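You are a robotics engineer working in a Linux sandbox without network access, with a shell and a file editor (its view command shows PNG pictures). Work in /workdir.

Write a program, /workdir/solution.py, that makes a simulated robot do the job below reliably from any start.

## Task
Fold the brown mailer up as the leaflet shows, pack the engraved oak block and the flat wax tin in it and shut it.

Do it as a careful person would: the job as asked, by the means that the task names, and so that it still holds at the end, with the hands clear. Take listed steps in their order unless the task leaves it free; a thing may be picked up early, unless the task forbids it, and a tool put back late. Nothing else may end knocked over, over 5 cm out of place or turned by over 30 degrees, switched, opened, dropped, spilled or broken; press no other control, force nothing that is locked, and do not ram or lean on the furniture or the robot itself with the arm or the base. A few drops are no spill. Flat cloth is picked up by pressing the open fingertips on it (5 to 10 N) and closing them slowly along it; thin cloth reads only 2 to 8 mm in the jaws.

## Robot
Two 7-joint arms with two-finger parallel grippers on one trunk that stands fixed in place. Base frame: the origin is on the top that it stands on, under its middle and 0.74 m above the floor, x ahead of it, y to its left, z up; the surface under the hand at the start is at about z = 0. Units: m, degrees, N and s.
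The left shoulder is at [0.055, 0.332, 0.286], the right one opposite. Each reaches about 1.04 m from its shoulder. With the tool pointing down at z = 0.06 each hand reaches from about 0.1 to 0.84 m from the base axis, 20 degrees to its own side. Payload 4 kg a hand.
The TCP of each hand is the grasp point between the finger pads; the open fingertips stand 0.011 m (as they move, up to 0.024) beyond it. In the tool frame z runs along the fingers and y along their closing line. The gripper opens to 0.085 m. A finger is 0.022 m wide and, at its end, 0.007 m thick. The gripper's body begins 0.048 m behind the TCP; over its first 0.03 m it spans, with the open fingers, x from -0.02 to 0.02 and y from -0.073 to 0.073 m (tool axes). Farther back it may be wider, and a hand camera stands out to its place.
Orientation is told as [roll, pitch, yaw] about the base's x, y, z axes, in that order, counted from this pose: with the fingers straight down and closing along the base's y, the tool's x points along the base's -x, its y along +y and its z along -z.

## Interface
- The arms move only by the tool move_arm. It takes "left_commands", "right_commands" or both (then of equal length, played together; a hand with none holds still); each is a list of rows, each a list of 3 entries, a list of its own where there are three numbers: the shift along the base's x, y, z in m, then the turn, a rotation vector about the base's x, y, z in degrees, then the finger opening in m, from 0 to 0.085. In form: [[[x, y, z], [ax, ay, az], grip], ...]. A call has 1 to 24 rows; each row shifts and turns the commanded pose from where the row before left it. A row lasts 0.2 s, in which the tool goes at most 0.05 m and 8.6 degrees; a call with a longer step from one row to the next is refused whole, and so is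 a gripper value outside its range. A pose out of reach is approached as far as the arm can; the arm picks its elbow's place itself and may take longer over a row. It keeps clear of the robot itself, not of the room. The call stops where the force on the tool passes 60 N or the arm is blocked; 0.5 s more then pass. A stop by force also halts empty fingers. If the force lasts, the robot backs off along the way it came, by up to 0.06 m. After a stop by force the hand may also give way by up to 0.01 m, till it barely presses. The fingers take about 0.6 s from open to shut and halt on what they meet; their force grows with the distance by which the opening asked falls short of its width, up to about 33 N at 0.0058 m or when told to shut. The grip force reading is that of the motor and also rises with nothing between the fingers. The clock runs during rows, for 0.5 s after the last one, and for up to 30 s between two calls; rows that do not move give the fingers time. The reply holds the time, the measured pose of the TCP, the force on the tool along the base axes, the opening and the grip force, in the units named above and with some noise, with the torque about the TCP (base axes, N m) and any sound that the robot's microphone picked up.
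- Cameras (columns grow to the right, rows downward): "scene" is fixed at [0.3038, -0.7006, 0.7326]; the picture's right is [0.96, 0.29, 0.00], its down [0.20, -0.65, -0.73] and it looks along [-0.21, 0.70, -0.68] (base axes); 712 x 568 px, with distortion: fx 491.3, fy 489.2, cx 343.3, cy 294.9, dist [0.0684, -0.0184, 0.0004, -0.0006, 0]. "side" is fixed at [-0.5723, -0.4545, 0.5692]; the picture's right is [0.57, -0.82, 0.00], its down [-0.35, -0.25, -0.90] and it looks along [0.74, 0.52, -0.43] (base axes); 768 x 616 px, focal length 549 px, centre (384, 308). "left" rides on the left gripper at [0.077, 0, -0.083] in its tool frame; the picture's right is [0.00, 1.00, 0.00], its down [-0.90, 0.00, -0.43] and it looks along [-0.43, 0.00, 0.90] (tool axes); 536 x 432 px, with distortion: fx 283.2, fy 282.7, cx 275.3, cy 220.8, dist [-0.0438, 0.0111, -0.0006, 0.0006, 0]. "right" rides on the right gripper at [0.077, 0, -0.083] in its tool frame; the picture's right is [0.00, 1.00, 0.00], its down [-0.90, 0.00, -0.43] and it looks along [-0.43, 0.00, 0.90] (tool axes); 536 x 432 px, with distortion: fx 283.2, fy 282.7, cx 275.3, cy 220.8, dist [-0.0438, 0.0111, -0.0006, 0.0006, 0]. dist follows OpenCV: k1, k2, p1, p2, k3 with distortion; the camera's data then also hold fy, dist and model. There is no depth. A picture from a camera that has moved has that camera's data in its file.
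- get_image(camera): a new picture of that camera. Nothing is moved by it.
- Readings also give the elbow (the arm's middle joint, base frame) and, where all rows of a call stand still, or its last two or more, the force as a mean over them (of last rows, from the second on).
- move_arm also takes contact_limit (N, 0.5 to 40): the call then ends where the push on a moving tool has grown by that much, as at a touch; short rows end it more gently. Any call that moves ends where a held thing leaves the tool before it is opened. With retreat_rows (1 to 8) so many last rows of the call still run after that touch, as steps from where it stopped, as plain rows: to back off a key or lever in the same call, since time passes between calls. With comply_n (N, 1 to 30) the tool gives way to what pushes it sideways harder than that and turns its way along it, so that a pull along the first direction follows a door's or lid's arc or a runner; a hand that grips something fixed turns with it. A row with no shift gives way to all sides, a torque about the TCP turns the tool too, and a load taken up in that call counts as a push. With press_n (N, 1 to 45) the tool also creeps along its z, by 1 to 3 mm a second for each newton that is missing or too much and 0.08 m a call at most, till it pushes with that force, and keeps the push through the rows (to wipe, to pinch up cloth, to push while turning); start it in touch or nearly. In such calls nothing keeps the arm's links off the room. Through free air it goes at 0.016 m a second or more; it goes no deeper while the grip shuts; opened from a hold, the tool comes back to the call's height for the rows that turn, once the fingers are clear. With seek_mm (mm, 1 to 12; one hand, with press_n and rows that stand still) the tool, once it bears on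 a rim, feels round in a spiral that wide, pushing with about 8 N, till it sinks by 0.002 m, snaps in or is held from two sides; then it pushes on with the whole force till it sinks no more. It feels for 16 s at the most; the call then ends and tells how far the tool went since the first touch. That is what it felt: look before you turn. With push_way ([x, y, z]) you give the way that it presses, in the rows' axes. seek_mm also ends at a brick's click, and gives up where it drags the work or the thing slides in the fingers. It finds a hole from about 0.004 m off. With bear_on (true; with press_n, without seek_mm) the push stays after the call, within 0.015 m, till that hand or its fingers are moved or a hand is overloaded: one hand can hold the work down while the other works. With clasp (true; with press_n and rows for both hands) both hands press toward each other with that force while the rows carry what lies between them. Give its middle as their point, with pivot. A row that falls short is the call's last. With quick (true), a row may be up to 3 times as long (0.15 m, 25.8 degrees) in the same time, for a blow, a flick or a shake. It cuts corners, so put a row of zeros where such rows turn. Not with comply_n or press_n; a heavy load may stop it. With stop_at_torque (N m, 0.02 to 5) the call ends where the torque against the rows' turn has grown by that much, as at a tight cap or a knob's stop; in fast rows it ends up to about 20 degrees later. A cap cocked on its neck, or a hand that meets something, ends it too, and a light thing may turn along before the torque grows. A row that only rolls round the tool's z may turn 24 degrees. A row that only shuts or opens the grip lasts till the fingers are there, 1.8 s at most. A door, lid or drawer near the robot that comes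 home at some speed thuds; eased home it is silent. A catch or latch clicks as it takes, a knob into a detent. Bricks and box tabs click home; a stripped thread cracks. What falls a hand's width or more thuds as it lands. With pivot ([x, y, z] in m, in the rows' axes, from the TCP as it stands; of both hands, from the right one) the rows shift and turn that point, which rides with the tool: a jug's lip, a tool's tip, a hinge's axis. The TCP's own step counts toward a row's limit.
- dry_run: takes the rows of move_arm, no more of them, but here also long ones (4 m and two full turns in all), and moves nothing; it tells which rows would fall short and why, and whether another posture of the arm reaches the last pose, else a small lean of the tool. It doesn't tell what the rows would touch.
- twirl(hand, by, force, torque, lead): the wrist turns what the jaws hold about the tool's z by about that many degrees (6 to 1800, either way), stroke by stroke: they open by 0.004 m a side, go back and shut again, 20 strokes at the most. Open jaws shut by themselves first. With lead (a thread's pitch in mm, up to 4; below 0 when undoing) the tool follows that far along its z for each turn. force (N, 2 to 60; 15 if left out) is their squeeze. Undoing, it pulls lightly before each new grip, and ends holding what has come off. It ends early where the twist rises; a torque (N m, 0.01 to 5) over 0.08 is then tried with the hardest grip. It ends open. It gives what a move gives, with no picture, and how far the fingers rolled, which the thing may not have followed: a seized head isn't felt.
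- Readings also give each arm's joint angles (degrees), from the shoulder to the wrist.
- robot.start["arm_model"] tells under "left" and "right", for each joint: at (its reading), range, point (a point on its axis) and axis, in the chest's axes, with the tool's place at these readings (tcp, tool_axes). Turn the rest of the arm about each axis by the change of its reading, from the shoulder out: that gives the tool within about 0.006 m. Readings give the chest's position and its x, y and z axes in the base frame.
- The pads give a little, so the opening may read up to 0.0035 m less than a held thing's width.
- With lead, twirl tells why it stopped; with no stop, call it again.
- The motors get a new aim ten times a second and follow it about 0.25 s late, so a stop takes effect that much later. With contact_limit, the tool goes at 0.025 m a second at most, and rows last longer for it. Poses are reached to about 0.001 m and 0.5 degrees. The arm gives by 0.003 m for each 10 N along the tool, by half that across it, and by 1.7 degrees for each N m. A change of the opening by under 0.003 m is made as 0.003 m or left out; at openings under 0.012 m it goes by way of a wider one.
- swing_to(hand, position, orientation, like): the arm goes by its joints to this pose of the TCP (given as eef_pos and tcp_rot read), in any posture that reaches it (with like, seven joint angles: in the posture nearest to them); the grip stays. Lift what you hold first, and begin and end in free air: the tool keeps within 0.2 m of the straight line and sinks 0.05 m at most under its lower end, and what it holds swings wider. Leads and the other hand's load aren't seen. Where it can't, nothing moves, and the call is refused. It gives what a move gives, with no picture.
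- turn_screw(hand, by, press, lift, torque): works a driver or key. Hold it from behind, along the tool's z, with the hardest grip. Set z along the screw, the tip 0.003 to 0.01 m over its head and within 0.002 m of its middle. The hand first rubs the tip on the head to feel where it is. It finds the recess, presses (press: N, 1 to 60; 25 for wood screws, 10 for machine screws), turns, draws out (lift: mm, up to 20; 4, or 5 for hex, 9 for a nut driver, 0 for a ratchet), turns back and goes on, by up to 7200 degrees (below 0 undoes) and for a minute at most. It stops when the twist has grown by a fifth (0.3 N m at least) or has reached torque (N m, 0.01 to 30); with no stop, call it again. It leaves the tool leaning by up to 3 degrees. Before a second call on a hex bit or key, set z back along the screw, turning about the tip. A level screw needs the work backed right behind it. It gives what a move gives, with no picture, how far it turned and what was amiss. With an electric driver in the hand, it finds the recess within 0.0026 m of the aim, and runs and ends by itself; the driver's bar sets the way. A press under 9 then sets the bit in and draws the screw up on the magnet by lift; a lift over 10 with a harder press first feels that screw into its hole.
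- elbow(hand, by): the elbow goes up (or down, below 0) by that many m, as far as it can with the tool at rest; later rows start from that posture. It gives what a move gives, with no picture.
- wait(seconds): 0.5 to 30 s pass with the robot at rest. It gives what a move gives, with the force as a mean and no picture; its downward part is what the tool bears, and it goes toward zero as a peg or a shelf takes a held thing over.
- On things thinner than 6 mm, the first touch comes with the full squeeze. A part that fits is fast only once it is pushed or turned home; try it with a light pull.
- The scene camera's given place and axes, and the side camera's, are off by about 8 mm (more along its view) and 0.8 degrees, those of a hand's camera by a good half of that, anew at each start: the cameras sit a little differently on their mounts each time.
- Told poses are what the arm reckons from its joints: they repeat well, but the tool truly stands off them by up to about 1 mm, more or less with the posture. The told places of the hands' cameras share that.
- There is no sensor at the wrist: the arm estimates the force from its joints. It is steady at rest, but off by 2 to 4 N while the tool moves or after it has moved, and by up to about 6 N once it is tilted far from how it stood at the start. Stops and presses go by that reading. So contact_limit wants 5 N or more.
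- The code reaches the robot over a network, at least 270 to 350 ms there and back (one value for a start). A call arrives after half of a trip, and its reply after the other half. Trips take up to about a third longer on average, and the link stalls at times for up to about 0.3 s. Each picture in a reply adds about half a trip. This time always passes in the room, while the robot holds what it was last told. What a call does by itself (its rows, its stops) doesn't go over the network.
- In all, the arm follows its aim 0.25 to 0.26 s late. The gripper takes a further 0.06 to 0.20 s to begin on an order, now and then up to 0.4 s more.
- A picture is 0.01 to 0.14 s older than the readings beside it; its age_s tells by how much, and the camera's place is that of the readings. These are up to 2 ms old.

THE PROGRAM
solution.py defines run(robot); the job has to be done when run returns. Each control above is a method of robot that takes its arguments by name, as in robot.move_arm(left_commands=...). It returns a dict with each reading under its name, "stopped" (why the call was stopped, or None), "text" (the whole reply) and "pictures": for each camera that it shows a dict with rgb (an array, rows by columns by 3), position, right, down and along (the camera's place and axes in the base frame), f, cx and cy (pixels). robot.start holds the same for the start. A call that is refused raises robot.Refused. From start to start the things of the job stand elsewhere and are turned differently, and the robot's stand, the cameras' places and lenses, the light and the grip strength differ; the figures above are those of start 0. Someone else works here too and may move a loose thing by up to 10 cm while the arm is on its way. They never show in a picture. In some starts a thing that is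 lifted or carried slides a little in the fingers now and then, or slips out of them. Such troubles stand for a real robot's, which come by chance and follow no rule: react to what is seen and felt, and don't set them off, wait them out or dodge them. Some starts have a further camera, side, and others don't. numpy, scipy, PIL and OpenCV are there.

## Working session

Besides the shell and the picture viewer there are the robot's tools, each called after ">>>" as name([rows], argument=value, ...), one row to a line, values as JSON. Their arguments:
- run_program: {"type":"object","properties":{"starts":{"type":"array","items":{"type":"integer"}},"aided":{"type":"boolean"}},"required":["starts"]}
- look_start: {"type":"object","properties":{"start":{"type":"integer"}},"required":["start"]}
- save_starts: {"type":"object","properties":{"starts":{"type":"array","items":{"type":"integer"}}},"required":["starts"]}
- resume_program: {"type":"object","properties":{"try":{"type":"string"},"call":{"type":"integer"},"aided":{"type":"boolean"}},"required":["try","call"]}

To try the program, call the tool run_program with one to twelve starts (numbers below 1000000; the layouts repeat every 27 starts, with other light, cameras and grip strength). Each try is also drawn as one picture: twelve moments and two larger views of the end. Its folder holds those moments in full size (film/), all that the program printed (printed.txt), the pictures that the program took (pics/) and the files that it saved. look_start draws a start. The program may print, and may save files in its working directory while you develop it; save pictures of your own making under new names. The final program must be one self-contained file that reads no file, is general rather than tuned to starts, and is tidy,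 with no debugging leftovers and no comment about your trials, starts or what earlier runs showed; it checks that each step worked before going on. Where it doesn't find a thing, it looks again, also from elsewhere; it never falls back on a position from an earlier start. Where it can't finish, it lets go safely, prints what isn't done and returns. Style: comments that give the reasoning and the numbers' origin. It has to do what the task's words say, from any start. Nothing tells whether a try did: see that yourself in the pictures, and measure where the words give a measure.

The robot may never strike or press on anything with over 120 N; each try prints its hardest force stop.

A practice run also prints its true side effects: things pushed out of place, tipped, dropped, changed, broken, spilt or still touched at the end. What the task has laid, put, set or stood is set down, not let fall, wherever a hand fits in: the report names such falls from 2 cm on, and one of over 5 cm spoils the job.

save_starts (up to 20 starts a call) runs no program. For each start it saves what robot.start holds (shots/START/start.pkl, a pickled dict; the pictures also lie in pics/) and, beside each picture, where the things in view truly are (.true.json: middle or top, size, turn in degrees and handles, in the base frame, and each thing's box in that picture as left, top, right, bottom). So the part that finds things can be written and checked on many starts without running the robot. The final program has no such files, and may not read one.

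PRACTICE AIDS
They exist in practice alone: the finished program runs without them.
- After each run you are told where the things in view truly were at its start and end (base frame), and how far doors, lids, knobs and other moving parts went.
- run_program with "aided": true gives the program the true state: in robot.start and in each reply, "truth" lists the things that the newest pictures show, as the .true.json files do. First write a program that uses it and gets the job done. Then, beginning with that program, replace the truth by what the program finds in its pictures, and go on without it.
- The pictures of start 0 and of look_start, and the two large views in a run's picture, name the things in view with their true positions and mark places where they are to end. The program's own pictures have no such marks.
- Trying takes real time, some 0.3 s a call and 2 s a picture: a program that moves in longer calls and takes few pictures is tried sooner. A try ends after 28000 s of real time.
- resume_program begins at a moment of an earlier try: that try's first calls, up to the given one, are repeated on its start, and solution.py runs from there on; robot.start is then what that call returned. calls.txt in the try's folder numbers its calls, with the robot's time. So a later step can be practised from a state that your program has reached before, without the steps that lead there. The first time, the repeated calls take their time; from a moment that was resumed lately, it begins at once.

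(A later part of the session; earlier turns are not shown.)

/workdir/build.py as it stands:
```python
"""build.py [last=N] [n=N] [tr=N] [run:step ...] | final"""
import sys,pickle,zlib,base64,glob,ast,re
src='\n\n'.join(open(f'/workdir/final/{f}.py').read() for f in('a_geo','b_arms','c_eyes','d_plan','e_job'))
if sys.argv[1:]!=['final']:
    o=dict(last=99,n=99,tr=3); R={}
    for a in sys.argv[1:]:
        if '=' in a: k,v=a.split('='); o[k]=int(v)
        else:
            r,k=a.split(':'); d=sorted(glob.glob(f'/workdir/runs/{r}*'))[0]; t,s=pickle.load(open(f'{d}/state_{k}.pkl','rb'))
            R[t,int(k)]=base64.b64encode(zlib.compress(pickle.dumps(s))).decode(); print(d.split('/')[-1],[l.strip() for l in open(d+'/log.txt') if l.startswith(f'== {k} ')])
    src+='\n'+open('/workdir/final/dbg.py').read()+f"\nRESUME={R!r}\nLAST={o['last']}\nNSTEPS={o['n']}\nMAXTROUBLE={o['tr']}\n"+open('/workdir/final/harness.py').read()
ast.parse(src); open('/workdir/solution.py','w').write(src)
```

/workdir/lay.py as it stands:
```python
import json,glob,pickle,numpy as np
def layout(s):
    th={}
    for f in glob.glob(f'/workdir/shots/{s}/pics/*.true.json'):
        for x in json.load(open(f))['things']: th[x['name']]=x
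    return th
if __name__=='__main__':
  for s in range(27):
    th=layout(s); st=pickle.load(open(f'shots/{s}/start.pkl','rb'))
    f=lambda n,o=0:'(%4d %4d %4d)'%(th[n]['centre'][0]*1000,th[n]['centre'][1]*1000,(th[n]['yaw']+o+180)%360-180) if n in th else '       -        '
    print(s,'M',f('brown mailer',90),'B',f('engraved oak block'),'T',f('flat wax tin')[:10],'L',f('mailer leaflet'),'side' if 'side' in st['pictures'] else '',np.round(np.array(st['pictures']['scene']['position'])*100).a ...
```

View /workdir/v/inbox.png

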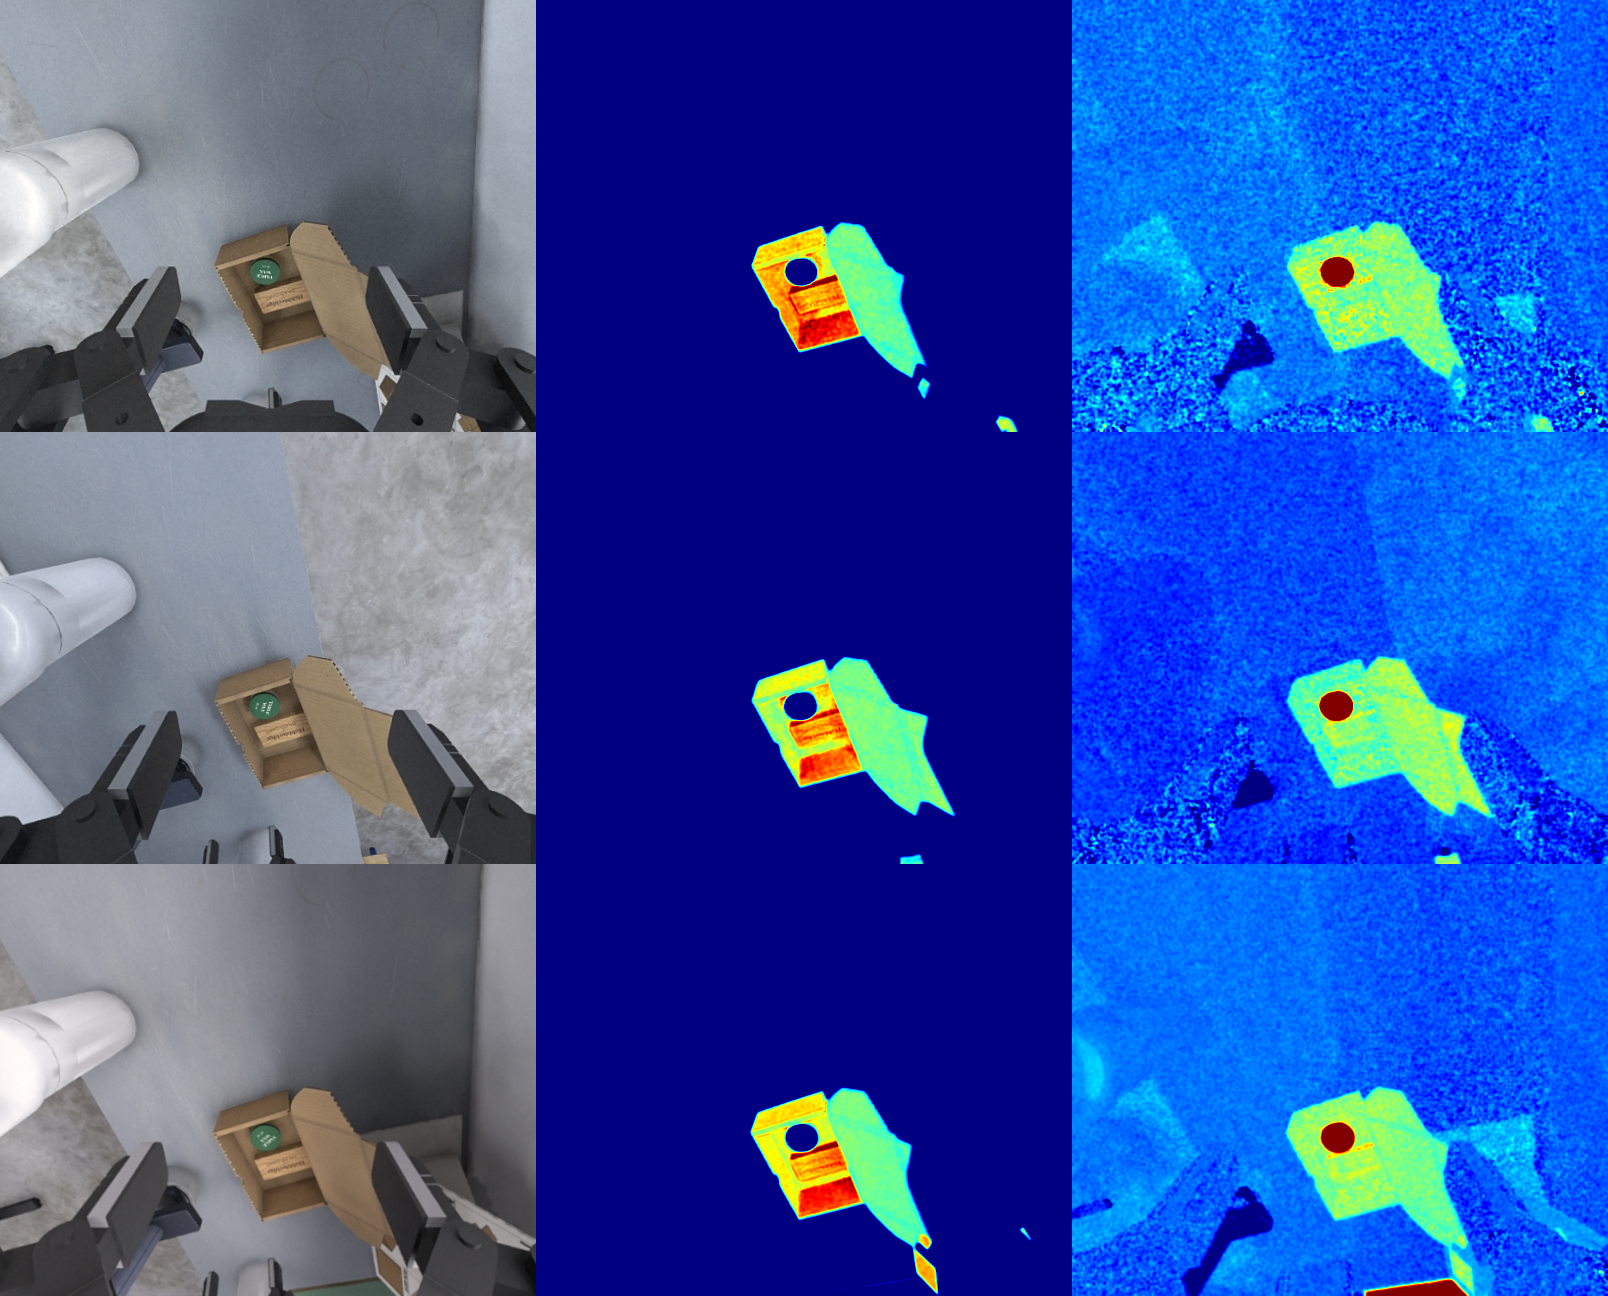

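```bash
cd /workdir; time python3 sim.py 26 19 3 2>&1 | tail -12; python3 build.py tr=6
```

```text
26 (191.0,86.0,-16.0) tin>[104. 596.] cage pr25 pr-45 pl45 pr-45 block>box tin>box pr-55 pr-55 872 cpu5
19 (200.1,126.4,25.0) block>[244. 512.] tin>[132. 596.] pr25 pr-45 pl45 pr-45 block>box tin>box pr-55 pr-55 860 cpu8
3 (196.0,-142.0,-161.0) block>[ 216. -552.] tin>[  20. -580.] pr25 pr-45 pl45 pr-45 block>box tin>box pr-55 pr-55 866 cpu5
('crease the back wall', 'l', 'wall') (0, 26, array([259., 214.,  36.])) 3
('fold in the left ears', 'r', 'trunk') (-10, 26, array([124.,  23.,   5.])) 3
('crease the tuck', 'l', 'other') (-7, 26, array([359.,  85., 144.])) 3
real	0m10.745s
user	0m18.331s
sys	0m0.320s
```

>>> run_program(starts=[53,47,49,31,28,35,64,66,75,29,60,32], aided=true)

```text
start 53: the program ran to its end; ended at 1247 s after 454 calls; force stops 0; side effects: none; picture: runs/092_start53/film.png
truly, at the start (base frame, m): brown mailer middle [0.191, 0.086, 0.002], turned -106.0 degrees; engraved oak block middle [0.192, 0.543, 0.01], turned 77.0 degrees; brown mailer inside top [0.195, 0.085, 0.003], turned -106.0 degrees; flat wax tin middle [0.205, -0.33, 0.01], turned -15.0 degrees; brown mailer lid middle [0.372, 0.034, 0.002], turned to -0.0 degrees (shut 90.0, open 0.0); brown mailer tuck flap middle [0.458, 0.009, 0.002], turned to 0.0 degrees (shut 90.0, open 0.0); brown mailer right lid wing middle [0.34, -0.079, 0.002], turned to 0.0 degrees (shut 90.0, open 0.0); brown mailer back wall middle [0.282, 0.06, 0.002], turned to 0.0 degrees (shut 90.0, open 0.0); brown mailer left lid wing middle [0.405, 0.146, 0.002], turned to 0.0 degrees (shut 90.0, open 0.0); brown mailer right back ear middle [0.246, -0.063, 0.002],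 turned to 0.0 degrees (shut 90.0, open 0.0); brown mailer left back ear middle [0.316, 0.182, 0.002], turned to 0.0 degrees (shut 90.0, open 0.0); brown mailer right outer wall middle [0.153, -0.046, 0.002], turned to 0.0 degrees (shut 90.0, open 0.0); brown mailer right wall top middle [0.143, -0.081, 0.002], turned to 0.0 degrees (shut 90.0, open 0.0); brown mailer left outer wall middle [0.229, 0.218, 0.002], turned to 0.0 degrees (shut 90.0, open 0.0); mailer leaflet middle [0.441, -0.326, 0.133], turned -96.0 degrees; brown mailer right inner wall middle [0.133, -0.116, 0.002], turned to 0.0 degrees (shut 90.0, open 0.0)
truly, at the end (base frame, m): brown mailer middle [0.207, 0.02, 0.002], turned -90.0 degrees; brown mailer inside top [0.211, 0.02, 0.003], turned -90.0 degrees; flat wax tin middle [0.2, 0.059, 0.013], turned 31.0 degrees; mailer leaflet middle [0.442, -0.327, 0.133], turned -96.0 degrees; brown mailer left wall top middle [0.206, 0.12, 0.069], turned to 90.4 degrees (shut 90.0, open 0.0); brown mailer right wall top middle [0.208, -0.08, 0.069], turned to 88.2 degrees (shut 90.0, open 0.0); brown mailer left back ear middle [0.239, 0.12, 0.033], turned to 89.6 degrees (shut 90.0, open 0.0); brown mailer left lid wing middle [0.206, 0.112, 0.043], turned to 89.1 degrees (shut 90.0, open 0.0); brown mailer left outer wall middle [0.206, 0.124, 0.035], turned to 89.6 degrees (shut 90.0, open 0.0); brown mailer left inner wall middle [0.206, 0.116, 0.036], turned to 89.0 degrees (shut 90.0, open 0.0); brown mailer left front ear middle [0.172, 0.12, 0.034], turned to 89.5 degrees (shut 90.0, open 0.0); brown mailer right lid wing middle [0.207, -0.072, 0.043], turned to 89.1 degrees (shut 90.0, open 0.0); brown mailer right outer wall middle [0.208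, -0.083, 0.035], turned to 89.6 degrees (shut 90.0, open 0.0); brown mailer right inner wall middle [0.208, -0.076, 0.036], turned to 91.2 degrees (shut 90.0, open 0.0); brown mailer lid middle [0.207, 0.02, 0.068], turned to 89.3 degrees (shut 90.0, open 0.0); brown mailer right front ear middle [0.173, -0.08, 0.034], turned to 89.5 degrees (shut 90.0, open 0.0)
truly, parts that move: brown mailer lid turns from 90 (shut) to 0 (open) degrees: -0 at the start, -87.3 to 107.2 on the way, 89.3 at the end; brown mailer tuck flap turns from 90 (shut) to 0 (open) degrees: 0 at the start, -0.7 to 110.9 on the way, 90.3 at the end; brown mailer right lid wing turns from 90 (shut) to 0 (open) degrees: 0 at the start, 0 to 104.4 on the way, 89.1 at the end; brown mailer back wall turns from 90 (shut) to 0 (open) degrees: 0 at the start, -0.6 to 162 on the way, 91.1 at the end; brown mailer left lid wing turns from 90 (shut) to 0 (open) degrees: 0 at the start, -1.6 to 105 on the way, 89.1 at the end; brown mailer right back ear turns from 90 (shut) to 0 (open) degrees: 0 at the start, -78 to 146.2 on the way, 89.6 at the end; brown mailer left back ear turns from 90 (shut) to 0 (open) degrees: 0 at the start, -78 to 143.2 on the way, 89.6 at the end; brown mailer right outer wall turns from 90 (shut) to 0 (open) degrees: 0 at the start, -0.9 to 90.4 on the way, 89.6 at the end
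DONE

start 47: the program ran to its end; ended at 1263 s after 457 calls; force stops 0; side effects: none; picture: runs/092_start47/film.png
truly, at the start (base frame, m): brown mailer middle [0.11, 0.161, 0.002], turned -91.0 degrees; engraved oak block middle [0.249, 0.489, 0.01], turned -36.0 degrees; brown mailer inside top [0.114, 0.161, 0.003], turned -91.0 degrees; flat wax tin middle [0.119, -0.151, 0.01], turned -69.0 degrees; brown mailer right lid wing middle [0.297, 0.041, 0.002], turned to 0.0 degrees (shut 90.0, open 0.0); brown mailer tuck flap middle [0.388, 0.156, 0.002], turned to -0.0 degrees (shut 90.0, open 0.0); brown mailer lid middle [0.299, 0.158, 0.002], turned to -0.0 degrees (shut 90.0, open 0.0); brown mailer right back ear middle [0.201, 0.032, 0.002], turned to 0.0 degrees (shut 90.0, open 0.0); brown mailer back wall middle [0.205, 0.159, 0.002], turned to -0.0 degrees (shut 90.0, open 0.0); mailer leaflet middle [0.405, -0.27, 0.133], turned -97.0 degrees; brown mailer left lid wing middle [0.301, 0.275, 0.002], turned to 0.0 degrees (shut 90.0, open 0.0); brown mailer right outer wall middle [0.107, 0.024, 0.002], turned to 0.0 degrees (shut 90.0, open 0.0); brown mailer right wall top middle [0.107, -0.013, 0.002], turned to 0.0 degrees (shut 90.0, open 0.0); brown mailer right inner wall middle [0.106, -0.049, 0.002], turned to 0.0 degrees (shut 90.0, open 0.0); brown mailer left back ear middle [0.206, 0.287, 0.002], turned to 0.0 degrees (shut 90.0, open 0.0)
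truly, at the end (base frame, m): brown mailer middle [0.212, 0.02, 0.002], turned -90.0 degrees; engraved oak block middle [0.218, -0.008, 0.013], turned 180.0 degrees; brown mailer inside top [0.216, 0.02, 0.003], turned -90.0 degrees; flat wax tin middle [0.208, 0.057, 0.013], turned 60.0 degrees; mailer leaflet middle [0.41, -0.27, 0.133], turned -97.0 degrees; brown mailer left wall top middle [0.211, 0.12, 0.069], turned to 88.3 degrees (shut 90.0, open 0.0); brown mailer right wall top middle [0.212, -0.08, 0.069], turned to 87.0 degrees (shut 90.0, open 0.0); brown mailer left back ear middle [0.245, 0.12, 0.033], turned to 89.6 degrees (shut 90.0, open 0.0); brown mailer left lid wing middle [0.211, 0.112, 0.043], turned to 89.1 degrees (shut 90.0, open 0.0); brown mailer left outer wall middle [0.211, 0.123, 0.035], turned to 89.6 degrees (shut 90.0, open 0.0); brown mailer left inner wall middle [0.211, 0.116, 0.036], turned to 91.1 degrees (shut 90.0, open 0.0); brown mailer right back ear middle [0.245, -0.08, 0.033], turned to 89.6 degrees (shut 90.0, open 0.0); brown mailer left front ear middle [0.177, 0.12, 0.034], turned to 89.5 degrees (shut 90.0, open 0.0); brown mailer right lid wing middle [0.212, -0.073, 0.043], turned to 89.1 degrees (shut 90.0, open 0.0); brown mailer right outer wall middle [0.212, -0.084, 0.035], turned to 89.6 degrees (shut 90.0, open 0.0); brown mailer right inner wall middle [0.212, -0.077, 0.036], turned to 92.4 degrees (shut 90.0, open 0.0)
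truly, parts that move: brown mailer right lid wing turns from 90 (shut) to 0 (open) degrees: 0 at the start, 0 to 105.2 on the way, 89.1 at the end; brown mailer tuck flap turns from 90 (shut) to 0 (open) degrees: -0 at the start, -0.6 to 112.5 on the way, 89.9 at the end; brown mailer lid turns from 90 (shut) to 0 (open) degrees: -0 at the start, -87.9 to 106.9 on the way, 89.7 at the end; brown mailer right back ear turns from 90 (shut) to 0 (open) degrees: 0 at the start, -77.4 to 143.4 on the way, 89.6 at the end; brown mailer back wall turns from 90 (shut) to 0 (open) degrees: -0 at the start, -0.9 to 162 on the way, 91 at the end; brown mailer left lid wing turns from 90 (shut) to 0 (open) degrees: 0 at the start, -1.2 to 105 on the way, 89.1 at the end; brown mailer right outer wall turns from 90 (shut) to 0 (open) degrees: 0 at the start, -0.7 to 90.4 on the way, 89.6 at the end; brown mailer right wall top turns from 90 (shut) to 0 (open) degrees: 0 at the start, 0 to 92.5 on the way, 87 at the end
DONE

start 49: the program ran to its end; ended at 1188 s after 439 calls; force stops 0; side effects: none; picture: runs/092_start49/film.png
truly, at the start (base frame, m): brown mailer middle [0.141, 0.12, 0.002], turned 96.0 degrees; engraved oak block middle [0.015, -0.143, 0.01], turned 27.0 degrees; brown mailer inside top [0.137, 0.12, 0.003], turned 96.0 degrees; flat wax tin middle [0.287, 0.48, 0.01], turned 11.0 degrees; brown mailer left front ear middle [0.248, 0.003, 0.002], turned to -0.0 degrees (shut 90.0, open 0.0); brown mailer front wall middle [0.235, 0.13, 0.002], turned to 0.0 degrees (shut 90.0, open 0.0); brown mailer left outer wall middle [0.156, -0.016, 0.002], turned to 0.0 degrees (shut 90.0, open 0.0); brown mailer left wall top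 middle [0.159, -0.053, 0.002], turned to 0.0 degrees (shut 90.0, open 0.0); brown mailer left inner wall middle [0.163, -0.089, 0.002], turned to 0.0 degrees (shut 90.0, open 0.0); brown mailer right front ear middle [0.221, 0.257, 0.002], turned to -0.0 degrees (shut 90.0, open 0.0); brown mailer left back ear middle [0.061, -0.016, 0.002], turned to 0.0 degrees (shut 90.0, open 0.0); brown mailer right outer wall middle [0.127, 0.256, 0.002], turned to 0.0 degrees (shut 90.0, open 0.0); brown mailer back wall middle [0.047, 0.11, 0.002], turned to -0.0 degrees (shut 90.0, open 0.0); brown mailer right wall top middle [0.123, 0.293, 0.002], turned to 0.0 degrees (shut 90.0, open 0.0); brown mailer right inner wall middle [0.119, 0.329, 0.002], turned to 0.0 degrees (shut 90.0, open 0.0)
truly, at the end (base frame, m): brown mailer middle [0.209, 0.021, 0.002], turned -90.0 degrees; engraved oak block middle [0.217, -0.004, 0.013], turned 180.0 degrees; brown mailer inside top [0.213, 0.021, 0.003], turned -90.0 degrees; flat wax tin middle [0.202, 0.061, 0.013], turned 145.0 degrees; brown mailer left wall top middle [0.209, 0.121, 0.069], turned to 90.8 degrees (shut 90.0, open 0.0); brown mailer right wall top middle [0.209, -0.079, 0.069], turned to 86.8 degrees (shut 90.0, open 0.0); brown mailer left back ear middle [0.243, 0.121, 0.033], turned to 89.6 degrees (shut 90.0, open 0.0); brown mailer left lid wing middle [0.209, 0.113, 0.043], turned to 89.1 degrees (shut 90.0, open 0.0); brown mailer left outer wall middle [0.209, 0.124, 0.035], turned to 89.6 degrees (shut 90.0, open 0.0); brown mailer left inner wall middle [0.209, 0.117, 0.035], turned to 88.6 degrees (shut 90.0, open 0.0); brown mailer right back ear middle [0.242, -0.079, 0.033], turned to 89.6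 degrees (shut 90.0, open 0.0); brown mailer left front ear middle [0.175, 0.121, 0.034], turned to 89.5 degrees (shut 90.0, open 0.0); brown mailer right lid wing middle [0.209, -0.072, 0.043], turned to 89.1 degrees (shut 90.0, open 0.0); brown mailer right outer wall middle [0.209, -0.083, 0.035], turned to 89.6 degrees (shut 90.0, open 0.0); brown mailer right inner wall middle [0.209, -0.076, 0.036], turned to 92.5 degrees (shut 90.0, open 0.0); brown mailer lid middle [0.209, 0.021, 0.068], turned to 89.5 degrees (shut 90.0, open 0.0)
truly, parts that move: brown mailer left front ear turns from 90 (shut) to 0 (open) degrees: -0 at the start, -0 to 142.2 on the way, 89.5 at the end; brown mailer front wall turns from 90 (shut) to 0 (open) degrees: 0 at the start, 0 to 129.1 on the way, 89.3 at the end; brown mailer left outer wall turns from 90 (shut) to 0 (open) degrees: 0 at the start, 0 to 90.4 on the way, 89.6 at the end; brown mailer left wall top turns from 90 (shut) to 0 (open) degrees: 0 at the start, 0 to 98.4 on the way, 90.8 at the end; brown mailer left inner wall turns from 90 (shut) to 0 (open) degrees: 0 at the start, 0 to 108.2 on the way, 88.6 at the end; brown mailer right front ear turns from 90 (shut) to 0 (open) degrees: -0 at the start, -0 to 147.1 on the way, 89.5 at the end; brown mailer left back ear turns from 90 (shut) to 0 (open) degrees: 0 at the start, -77.6 to 141.1 on the way, 89.6 at the end; brown mailer right outer wall turns from 90 (shut) to 0 (open) degrees: 0 at the start, -1 to 90.4 on the way, 89.6 at the end
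DONE

start 31: the program ran to its end; ended at 1281 s after 471 calls; force stops 0; side effects: none; picture: runs/092_start31/film.png
truly, at the start (base frame, m): brown mailer middle [0.21, 0.18, 0.002], turned 66.0 degrees; engraved oak block middle [0.07, -0.149, 0.01], turned -175.0 degrees; brown mailer inside top [0.207, 0.182, 0.003], turned 66.0 degrees; flat wax tin middle [0.14, 0.617, 0.01], turned 138.0 degrees; mailer leaflet middle [-0.107, 0.618, 0.133], turned 82.0 degrees; brown mailer front wall middle [0.297, 0.142, 0.002], turned to 0.0 degrees (shut 90.0, open 0.0); brown mailer left front ear middle [0.245, 0.026, 0.002], turned to -0.0 degrees (shut 90.0, open 0.0); brown mailer right front ear middle [0.347, 0.26, 0.002], turned to -0.0 degrees (shut 90.0, open 0.0); brown mailer left outer wall middle [0.156, 0.054, 0.002], turned to 0.0 degrees (shut 90.0, open 0.0); brown mailer left wall top middle [0.141, 0.021, 0.002], turned to 0.0 degrees (shut 90.0, open 0.0); brown mailer right outer wall middle [0.265, 0.306, 0.002], turned to 0.0 degrees (shut 90.0, open 0.0); brown mailer left inner wall middle [0.126, -0.013, 0.002], turned to 0.0 degrees (shut 90.0, open 0.0); brown mailer right wall top middle [0.28, 0.339, 0.002], turned to 0.0 degrees (shut 90.0, open 0.0); brown mailer back wall middle [0.123, 0.218, 0.002], turned to -0.0 degrees (shut 90.0, open 0.0); brown mailer right lid wing middle [0.084, 0.363, 0.002], turned to 0.0 degrees (shut 90.0, open 0.0)
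truly, at the end (base frame, m): brown mailer middle [0.213, 0.02, 0.002], turned -91.0 degrees; engraved oak block middle [0.22, -0.011, 0.013], turned -1.0 degrees; brown mailer inside top [0.217, 0.02, 0.003], turned -91.0 degrees; flat wax tin middle [0.21, 0.056, 0.013], turned 2.0 degrees; brown mailer left wall top middle [0.214, 0.12, 0.068], turned to 91.8 degrees (shut 90.0, open 0.0); brown mailer right wall top middle [0.212, -0.08, 0.069], turned to 86.9 degrees (shut 90.0, open 0.0); brown mailer left back ear middle [0.247, 0.12, 0.033], turned to 89.6 degrees (shut 90.0, open 0.0); brown mailer left lid wing middle [0.214, 0.112, 0.043], turned to 89.1 degrees (shut 90.0, open 0.0); brown mailer left outer wall middle [0.214, 0.123, 0.035], turned to 89.6 degrees (shut 90.0, open 0.0); brown mailer left inner wall middle [0.214, 0.116, 0.035], turned to 87.6 degrees (shut 90.0, open 0.0); brown mailer right back ear middle [0.246, -0.081, 0.033], turned to 89.6 degrees (shut 90.0, open 0.0); brown mailer left front ear middle [0.18, 0.12, 0.034], turned to 89.5 degrees (shut 90.0, open 0.0); brown mailer right lid wing middle [0.212, -0.073, 0.043], turned to 89.1 degrees (shut 90.0, open 0.0); brown mailer right outer wall middle [0.212, -0.084, 0.035], turned to 89.6 degrees (shut 90.0, open 0.0); brown mailer right inner wall middle [0.212, -0.077, 0.036], turned to 92.5 degrees (shut 90.0, open 0.0); brown mailer lid middle [0.213, 0.02, 0.068], turned to 89.4 degrees (shut 90.0, open 0.0)
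truly, parts that move: brown mailer front wall turns from 90 (shut) to 0 (open) degrees: 0 at the start, 0 to 126.7 on the way, 89.3 at the end; brown mailer left front ear turns from 90 (shut) to 0 (open) degrees: -0 at the start, -0 to 144.7 on the way, 89.5 at the end; brown mailer right front ear turns from 90 (shut) to 0 (open) degrees: -0 at the start, -0 to 143 on the way, 89.5 at the end; brown mailer left outer wall turns from 90 (shut) to 0 (open) degrees: 0 at the start, 0 to 90.4 on the way, 89.6 at the end; brown mailer left wall top turns from 90 (shut) to 0 (open) degrees: 0 at the start, 0 to 98.5 on the way, 91.8 at the end; brown mailer right outer wall turns from 90 (shut) to 0 (open) degrees: 0 at the start, -1.1 to 90.4 on the way, 89.6 at the end; brown mailer left inner wall turns from 90 (shut) to 0 (open) degrees: 0 at the start, 0 to 105.9 on the way, 87.6 at the end; brown mailer right wall top turns from 90 (shut) to 0 (open) degrees: 0 at the start, 0 to 88.4 on the way, 86.9 at the end
DONE

start 28: the program ran to its end; ended at 1429 s after 503 calls; force stops 0; side effects: none; picture: runs/092_start28/film.png
truly, at the start (base frame, m): brown mailer middle [0.137, 0.046, 0.002], turned -87.0 degrees; engraved oak block middle [0.353, 0.367, 0.01], turned -67.0 degrees; brown mailer inside top [0.141, 0.046, 0.003], turned -87.0 degrees; flat wax tin middle [0.255, -0.182, 0.01], turned -105.0 degrees; brown mailer right lid wing middle [0.331, -0.062, 0.002], turned to 0.0 degrees (shut 90.0, open 0.0); brown mailer tuck flap middle [0.415, 0.059, 0.002], turned to -0.0 degrees (shut 90.0, open 0.0); mailer leaflet middle [0.437, -0.311, 0.133], turned -93.0 degrees; brown mailer lid middle [0.325, 0.055, 0.002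], turned to -0.0 degrees (shut 90.0, open 0.0); brown mailer right back ear middle [0.236, -0.077, 0.002], turned to 0.0 degrees (shut 90.0, open 0.0); brown mailer left lid wing middle [0.32, 0.172, 0.002], turned to 0.0 degrees (shut 90.0, open 0.0); brown mailer back wall middle [0.232, 0.05, 0.002], turned to -0.0 degrees (shut 90.0, open 0.0); brown mailer left back ear middle [0.224, 0.178, 0.002], turned to 0.0 degrees (shut 90.0, open 0.0); brown mailer right outer wall middle [0.143, -0.091, 0.002], turned to 0.0 degrees (shut 90.0, open 0.0); brown mailer right wall top middle [0.145, -0.128, 0.002], turned to 0.0 degrees (shut 90.0, open 0.0); brown mailer right inner wall middle [0.146, -0.164, 0.002], turned to 0.0 degrees (shut 90.0, open 0.0); brown mailer left inner wall middle [0.127, 0.256, 0.002], turned to 0.0 degrees (shut 90.0, open 0.0)
truly, at the end (base frame, m): brown mailer middle [0.211, 0.018, 0.002], turned -90.0 degrees; engraved oak block middle [0.219, -0.012, 0.013], turned -180.0 degrees; brown mailer inside top [0.215, 0.018, 0.003], turned -90.0 degrees; flat wax tin middle [0.207, 0.056, 0.013], turned 76.0 degrees; mailer leaflet middle [0.437, -0.311, 0.133], turned -93.0 degrees; brown mailer left wall top middle [0.21, 0.118, 0.069], turned to 89.9 degrees (shut 90.0, open 0.0); brown mailer right wall top middle [0.212, -0.083, 0.069], turned to 85.7 degrees (shut 90.0, open 0.0); brown mailer left back ear middle [0.244, 0.118, 0.033], turned to 89.6 degrees (shut 90.0, open 0.0); brown mailer left lid wing middle [0.21, 0.11, 0.043], turned to 89.1 degrees (shut 90.0, open 0.0); brown mailer left outer wall middle [0.21, 0.121, 0.035], turned to 89.6 degrees (shut 90.0, open 0.0); brown mailer left inner wall middle [0.21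, 0.114, 0.036], turned to 89.5 degrees (shut 90.0, open 0.0); brown mailer right back ear middle [0.245, -0.082, 0.033], turned to 89.6 degrees (shut 90.0, open 0.0); brown mailer left front ear middle [0.176, 0.118, 0.034], turned to 89.5 degrees (shut 90.0, open 0.0); brown mailer right lid wing middle [0.212, -0.075, 0.043], turned to 89.1 degrees (shut 90.0, open 0.0); brown mailer right outer wall middle [0.212, -0.086, 0.035], turned to 89.6 degrees (shut 90.0, open 0.0); brown mailer right inner wall middle [0.212, -0.079, 0.036], turned to 93.6 degrees (shut 90.0, open 0.0)
truly, parts that move: brown mailer right lid wing turns from 90 (shut) to 0 (open) degrees: 0 at the start, 0 to 105 on the way, 89.1 at the end; brown mailer tuck flap turns from 90 (shut) to 0 (open) degrees: -0 at the start, -0 to 111.7 on the way, 90.1 at the end; brown mailer lid turns from 90 (shut) to 0 (open) degrees: -0 at the start, -87.4 to 104.5 on the way, 89.6 at the end; brown mailer right back ear turns from 90 (shut) to 0 (open) degrees: 0 at the start, -77.7 to 144.4 on the way, 89.6 at the end; brown mailer left lid wing turns from 90 (shut) to 0 (open) degrees: 0 at the start, -1.2 to 104.3 on the way, 89.1 at the end; brown mailer back wall turns from 90 (shut) to 0 (open) degrees: -0 at the start, -0.9 to 161.9 on the way, 91 at the end; brown mailer left back ear turns from 90 (shut) to 0 (open) degrees: 0 at the start, -77.7 to 144 on the way, 89.6 at the end; brown mailer right outer wall turns from 90 (shut) to 0 (open) degrees: 0 at the start, -1.5 to 90.4 on the way, 89.6 at the end
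Trying to pack the block: the block is not in the fingers.
DONE

start 35: the program ran to its end; ended at 1400 s after 507 calls; force stops 0; side effects: none; picture: runs/092_start35/film.png
truly, at the start (base frame, m): brown mailer middle [0.201, 0.117, 0.002], turned -117.0 degrees; engraved oak block middle [0.173, 0.425, 0.01], turned -132.0 degrees; brown mailer inside top [0.204, 0.115, 0.003], turned -117.0 degrees; flat wax tin middle [0.242, -0.147, 0.01], turned -178.0 degrees; brown mailer lid middle [0.368, 0.03, 0.002], turned to -0.0 degrees (shut 90.0, open 0.0); brown mailer tuck flap middle [0.448, -0.011, 0.002], turned to -0.0 degrees (shut 90.0, open 0.0); brown mailer back wall middle [0.285, 0.073, 0.002], turned to -0.0 degrees (shut 90.0, open 0.0); brown mailer left lid wing middle [0.422, 0.134, 0.002], turned to 0.0 degrees (shut 90.0, open 0.0); brown mailer right lid wing middle [0.315, -0.074, 0.002], turned to 0.0 degrees (shut 90.0, open 0.0); brown mailer left back ear middle [0.342, 0.187, 0.002], turned to 0.0 degrees (shut 90.0, open 0.0); brown mailer right back ear middle [0.226, -0.04, 0.002], turned to 0.0 degrees (shut 90.0, open 0.0); brown mailer left outer wall middle [0.263, 0.239, 0.002], turned to 0.0 degrees (shut 90.0, open 0.0); brown mailer right outer wall middle [0.138, -0.005, 0.002], turned to 0.0 degrees (shut 90.0, open 0.0); brown mailer left wall top middle [0.28, 0.271, 0.002], turned to 0.0 degrees (shut 90.0, open 0.0); brown mailer right wall top middle [0.121, -0.038, 0.002], turned to 0.0 degrees (shut 90.0, open 0.0); brown mailer left inner wall middle [0.297, 0.304, 0.002], turned to 0.0 degrees (shut 90.0, open 0.0)
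truly, at the end (base frame, m): brown mailer middle [0.211, 0.022, 0.002], turned -90.0 degrees; engraved oak block middle [0.22, -0.006, 0.013], turned 1.0 degrees; brown mailer inside top [0.215, 0.022, 0.003], turned -90.0 degrees; mailer leaflet middle [0.441, -0.326, 0.133], turned -96.0 degrees; brown mailer left wall top middle [0.212, 0.122, 0.069], turned to 90.0 degrees (shut 90.0, open 0.0); brown mailer right wall top middle [0.211, -0.079, 0.069], turned to 88.1 degrees (shut 90.0, open 0.0); brown mailer left back ear middle [0.245, 0.122, 0.033], turned to 89.6 degrees (shut 90.0, open 0.0); brown mailer left lid wing middle [0.212, 0.114, 0.043], turned to 89.1 degrees (shut 90.0, open 0.0); brown mailer left outer wall middle [0.212, 0.125, 0.035], turned to 89.6 degrees (shut 90.0, open 0.0); brown mailer left inner wall middle [0.212, 0.118, 0.036], turned to 89.4 degrees (shut 90.0, open 0.0); brown mailer left front ear middle [0.178, 0.122, 0.034], turned to 89.5 degrees (shut 90.0, open 0.0); brown mailer right back ear middle [0.244, -0.079, 0.033], turned to 89.6 degrees (shut 90.0, open 0.0); brown mailer right lid wing middle [0.211, -0.071, 0.043], turned to 89.1 degrees (shut 90.0, open 0.0); brown mailer right outer wall middle [0.211, -0.082, 0.035], turned to 89.6 degrees (shut 90.0, open 0.0); brown mailer right inner wall middle [0.211, -0.075, 0.036], turned to 91.3 degrees (shut 90.0, open 0.0); brown mailer lid middle [0.212, 0.022, 0.068], turned to 89.6 degrees (shut 90.0, open 0.0)
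truly, parts that move: brown mailer lid turns from 90 (shut) to 0 (open) degrees: -0 at the start, -87.5 to 107 on the way, 89.6 at the end; brown mailer tuck flap turns from 90 (shut) to 0 (open) degrees: -0 at the start, -0.5 to 114.2 on the way, 90 at the end; brown mailer back wall turns from 90 (shut) to 0 (open) degrees: -0 at the start, -0.9 to 162 on the way, 91 at the end; brown mailer left lid wing turns from 90 (shut) to 0 (open) degrees: 0 at the start, -1.2 to 103.3 on the way, 89.1 at the end; brown mailer right lid wing turns from 90 (shut) to 0 (open) degrees: 0 at the start, 0 to 106.1 on the way, 89.1 at the end; brown mailer left back ear turns from 90 (shut) to 0 (open) degrees: 0 at the start, -77.3 to 147.2 on the way, 89.6 at the end; brown mailer right back ear turns from 90 (shut) to 0 (open) degrees: 0 at the start, -77.3 to 145.2 on the way, 89.6 at the end; brown mailer left outer wall turns from 90 (shut) to 0 (open) degrees: 0 at the start, 0 to 90.4 on the way, 89.6 at the end
Trying to move the block and the tin out of the way: the block is not in the fingers.
DONE

start 64: the program ran to its end; ended at 1357 s after 489 calls; force stops 0; side effects: none; picture: runs/092_start64/film.png
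truly, at the start (base frame, m): brown mailer middle [0.205, -0.094, 0.002], turned 63.0 degrees; engraved oak block middle [0.194, -0.449, 0.01], turned -10.0 degrees; brown mailer inside top [0.201, -0.092, 0.003], turned 63.0 degrees; flat wax tin middle [0.151, 0.205, 0.01], turned -43.0 degrees; brown mailer right front ear middle [0.346, -0.023, 0.002], turned to -0.0 degrees (shut 90.0, open 0.0); brown mailer right inner wall middle [0.3, 0.093, 0.002], turned to 0.0 degrees (shut 90.0, open 0.0); brown mailer right wall top middle [0.283, 0.061, 0.002], turned to 0.0 degrees (shut 90.0, open 0.0); brown mailer right outer wall middle [0.267, 0.028, 0.002], turned to 0.0 degrees (shut 90.0, open 0.0); brown mailer front wall middle [0.289, -0.137, 0.002], turned to 0.0 degrees (shut 90.0, open 0.0); brown mailer left front ear middle [0.23, -0.25, 0.002], turned to -0.0 degrees (shut 90.0, open 0.0)
truly, at the end (base frame, m): brown mailer middle [0.212, 0.021, 0.002], turned -90.0 degrees; engraved oak block middle [0.22, -0.006, 0.013], turned 180.0 degrees; brown mailer inside top [0.216, 0.021, 0.003], turned -90.0 degrees; flat wax tin middle [0.209, 0.06, 0.013], turned 103.0 degrees; brown mailer left wall top middle [0.212, 0.121, 0.069], turned to 88.8 degrees (shut 90.0, open 0.0); brown mailer right wall top middle [0.212, -0.08, 0.069], turned to 85.0 degrees (shut 90.0, open 0.0); brown mailer left back ear middle [0.246, 0.121, 0.033], turned to 89.6 degrees (shut 90.0, open 0.0); brown mailer left lid wing middle [0.212, 0.113, 0.043], turned to 89.1 degrees (shut 90.0, open 0.0); brown mailer left outer wall middle [0.212, 0.124, 0.035], turned to 89.6 degrees (shut 90.0, open 0.0); brown mailer left inner wall middle [0.212, 0.117, 0.036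], turned to 90.6 degrees (shut 90.0, open 0.0); brown mailer left front ear middle [0.178, 0.121, 0.034], turned to 89.5 degrees (shut 90.0, open 0.0); brown mailer right back ear middle [0.246, -0.08, 0.033], turned to 89.6 degrees (shut 90.0, open 0.0); brown mailer right lid wing middle [0.212, -0.072, 0.043], turned to 89.1 degrees (shut 90.0, open 0.0); brown mailer right outer wall middle [0.212, -0.083, 0.035], turned to 89.6 degrees (shut 90.0, open 0.0); brown mailer right inner wall middle [0.212, -0.076, 0.036], turned to 94.3 degrees (shut 90.0, open 0.0); brown mailer lid middle [0.213, 0.021, 0.068], turned to 89.5 degrees (shut 90.0, open 0.0)
truly, parts that move: brown mailer right front ear turns from 90 (shut) to 0 (open) degrees: -0 at the start, -0 to 144 on the way, 89.5 at the end; brown mailer right inner wall turns from 90 (shut) to 0 (open) degrees: 0 at the start, 0 to 110.9 on the way, 94.3 at the end; brown mailer right wall top turns from 90 (shut) to 0 (open) degrees: 0 at the start, 0 to 87.9 on the way, 85 at the end; brown mailer right outer wall turns from 90 (shut) to 0 (open) degrees: 0 at the start, -0.4 to 90.4 on the way, 89.6 at the end; brown mailer front wall turns from 90 (shut) to 0 (open) degrees: 0 at the start, 0 to 131.7 on the way, 89.3 at the end; brown mailer left front ear turns from 90 (shut) to 0 (open) degrees: -0 at the start, -0 to 144.6 on the way, 89.5 at the end; brown mailer right back ear turns from 90 (shut) to 0 (open) degrees: 0 at the start, -77.7 to 147.8 on the way, 89.6 at the end; brown mailer right lid wing turns from 90 (shut) to 0 (open) degrees: 0 at the start, 0 to 104 on the way, 89.1 at the end
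Trying to move the block and the tin out of the way: the tin is not in the fingers.
DONE

start 66: the program ran to its end; ended at 1302 s after 472 calls; force stops 0; side effects: none; picture: runs/092_start66/film.png
truly, at the start (base frame, m): brown mailer middle [0.194, 0.127, 0.002], turned -113.0 degrees; engraved oak block middle [0.276, 0.426, 0.01], turned 70.0 degrees; brown mailer inside top [0.198, 0.125, 0.003], turned -113.0 degrees; flat wax tin middle [0.243, -0.129, 0.01], turned -27.0 degrees; brown mailer lid middle [0.368, 0.053, 0.002], turned to -0.0 degrees (shut 90.0, open 0.0); brown mailer tuck flap middle [0.45, 0.017, 0.002], turned to -0.0 degrees (shut 90.0, open 0.0); brown mailer back wall middle [0.282, 0.089, 0.002], turned to -0.0 degrees (shut 90.0, open 0.0); brown mailer right lid wing middle [0.322, -0.055, 0.002], turned to 0.0 degrees (shut 90.0, open 0.0); brown mailer left lid wing middle [0.414, 0.16, 0.002], turned to 0.0 degrees (shut 90.0, open 0.0); brown mailer right back ear middle [0.23, -0.027, 0.002], turned to 0.0 degrees (shut 90.0, open 0.0); brown mailer left back ear middle [0.331, 0.207, 0.002], turned to 0.0 degrees (shut 90.0, open 0.0); brown mailer left inner wall middle [0.277, 0.32, 0.002], turned to 0.0 degrees (shut 90.0, open 0.0); brown mailer right outer wall middle [0.141, 0.001, 0.002], turned to 0.0 degrees (shut 90.0, open 0.0); brown mailer left outer wall middle [0.248, 0.253, 0.002], turned to 0.0 degrees (shut 90.0, open 0.0); brown mailer left wall top middle [0.263, 0.287, 0.002], turned to 0.0 degrees (shut 90.0, open 0.0); brown mailer right wall top middle [0.126, -0.033, 0.002], turned to 0.0 degrees (shut 90.0, open 0.0)
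truly, at the end (base frame, m): brown mailer middle [0.21, 0.022, 0.002], turned -89.0 degrees; engraved oak block middle [0.213, -0.006, 0.013], turned -179.0 degrees; brown mailer inside top [0.214, 0.022, 0.003], turned -89.0 degrees; flat wax tin middle [0.202, 0.058, 0.013], turned -27.0 degrees; mailer leaflet middle [0.441, -0.326, 0.133], turned -96.0 degrees; brown mailer left wall top middle [0.209, 0.122, 0.068], turned to 91.8 degrees (shut 90.0, open 0.0); brown mailer right wall top middle [0.211, -0.078, 0.069], turned to 89.0 degrees (shut 90.0, open 0.0); brown mailer left back ear middle [0.242, 0.122, 0.033], turned to 89.6 degrees (shut 90.0, open 0.0); brown mailer left lid wing middle [0.209, 0.114, 0.043], turned to 89.1 degrees (shut 90.0, open 0.0); brown mailer left outer wall middle [0.208, 0.125, 0.035], turned to 89.6 degrees (shut 90.0, open 0.0); brown mailer left inner wall middle [0.209, 0.118, 0.035], turned to 87.6 degrees (shut 90.0, open 0.0); brown mailer right back ear middle [0.244, -0.078, 0.033], turned to 89.6 degrees (shut 90.0, open 0.0); brown mailer left front ear middle [0.174, 0.122, 0.034], turned to 89.5 degrees (shut 90.0, open 0.0); brown mailer right lid wing middle [0.211, -0.071, 0.043], turned to 89.1 degrees (shut 90.0, open 0.0); brown mailer right outer wall middle [0.211, -0.082, 0.035], turned to 89.6 degrees (shut 90.0, open 0.0); brown mailer right inner wall middle [0.211, -0.074, 0.036], turned to 90.4 degrees (shut 90.0, open 0.0)
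truly, parts that move: brown mailer lid turns from 90 (shut) to 0 (open) degrees: -0 at the start, -87.1 to 104.6 on the way, 89.5 at the end; brown mailer tuck flap turns from 90 (shut) to 0 (open) degrees: -0 at the start, -0 to 110.2 on the way, 90.1 at the end; brown mailer back wall turns from 90 (shut) to 0 (open) degrees: -0 at the start, -0.8 to 162.1 on the way, 91 at the end; brown mailer right lid wing turns from 90 (shut) to 0 (open) degrees: 0 at the start, 0 to 105.2 on the way, 89.1 at the end; brown mailer left lid wing turns from 90 (shut) to 0 (open) degrees: 0 at the start, -0.9 to 104.6 on the way, 89.1 at the end; brown mailer right back ear turns from 90 (shut) to 0 (open) degrees: 0 at the start, -77.8 to 144.9 on the way, 89.6 at the end; brown mailer left back ear turns from 90 (shut) to 0 (open) degrees: 0 at the start, -77.8 to 146.1 on the way, 89.6 at the end; brown mailer left inner wall turns from 90 (shut) to 0 (open) degrees: 0 at the start, 0 to 107.5 on the way, 87.6 at the end
DONE

start 75: the program ran to its end; ended at 1337 s after 484 calls; force stops 0; side effects: none; picture: runs/092_start75/film.png
truly, at the start (base frame, m): brown mailer middle [0.12, -0.135, 0.002], turned 87.0 degrees; engraved oak block middle [0.221, -0.455, 0.01], turned -53.0 degrees; brown mailer inside top [0.116, -0.135, 0.003], turned 87.0 degrees; flat wax tin middle [0.212, 0.301, 0.01], turned -106.0 degrees; brown mailer right front ear middle [0.221, -0.014, 0.002], turned to -0.0 degrees (shut 90.0, open 0.0); brown mailer front wall middle [0.214, -0.141, 0.002], turned to 0.0 degrees (shut 90.0, open 0.0); brown mailer right outer wall middle [0.128, 0.002, 0.002], turned to 0.0 degrees (shut 90.0, open 0.0); brown mailer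 right wall top middle [0.13, 0.038, 0.002], turned to 0.0 degrees (shut 90.0, open 0.0); brown mailer right inner wall middle [0.132, 0.075, 0.002], turned to 0.0 degrees (shut 90.0, open 0.0); brown mailer left front ear middle [0.206, -0.268, 0.002], turned to -0.0 degrees (shut 90.0, open 0.0)
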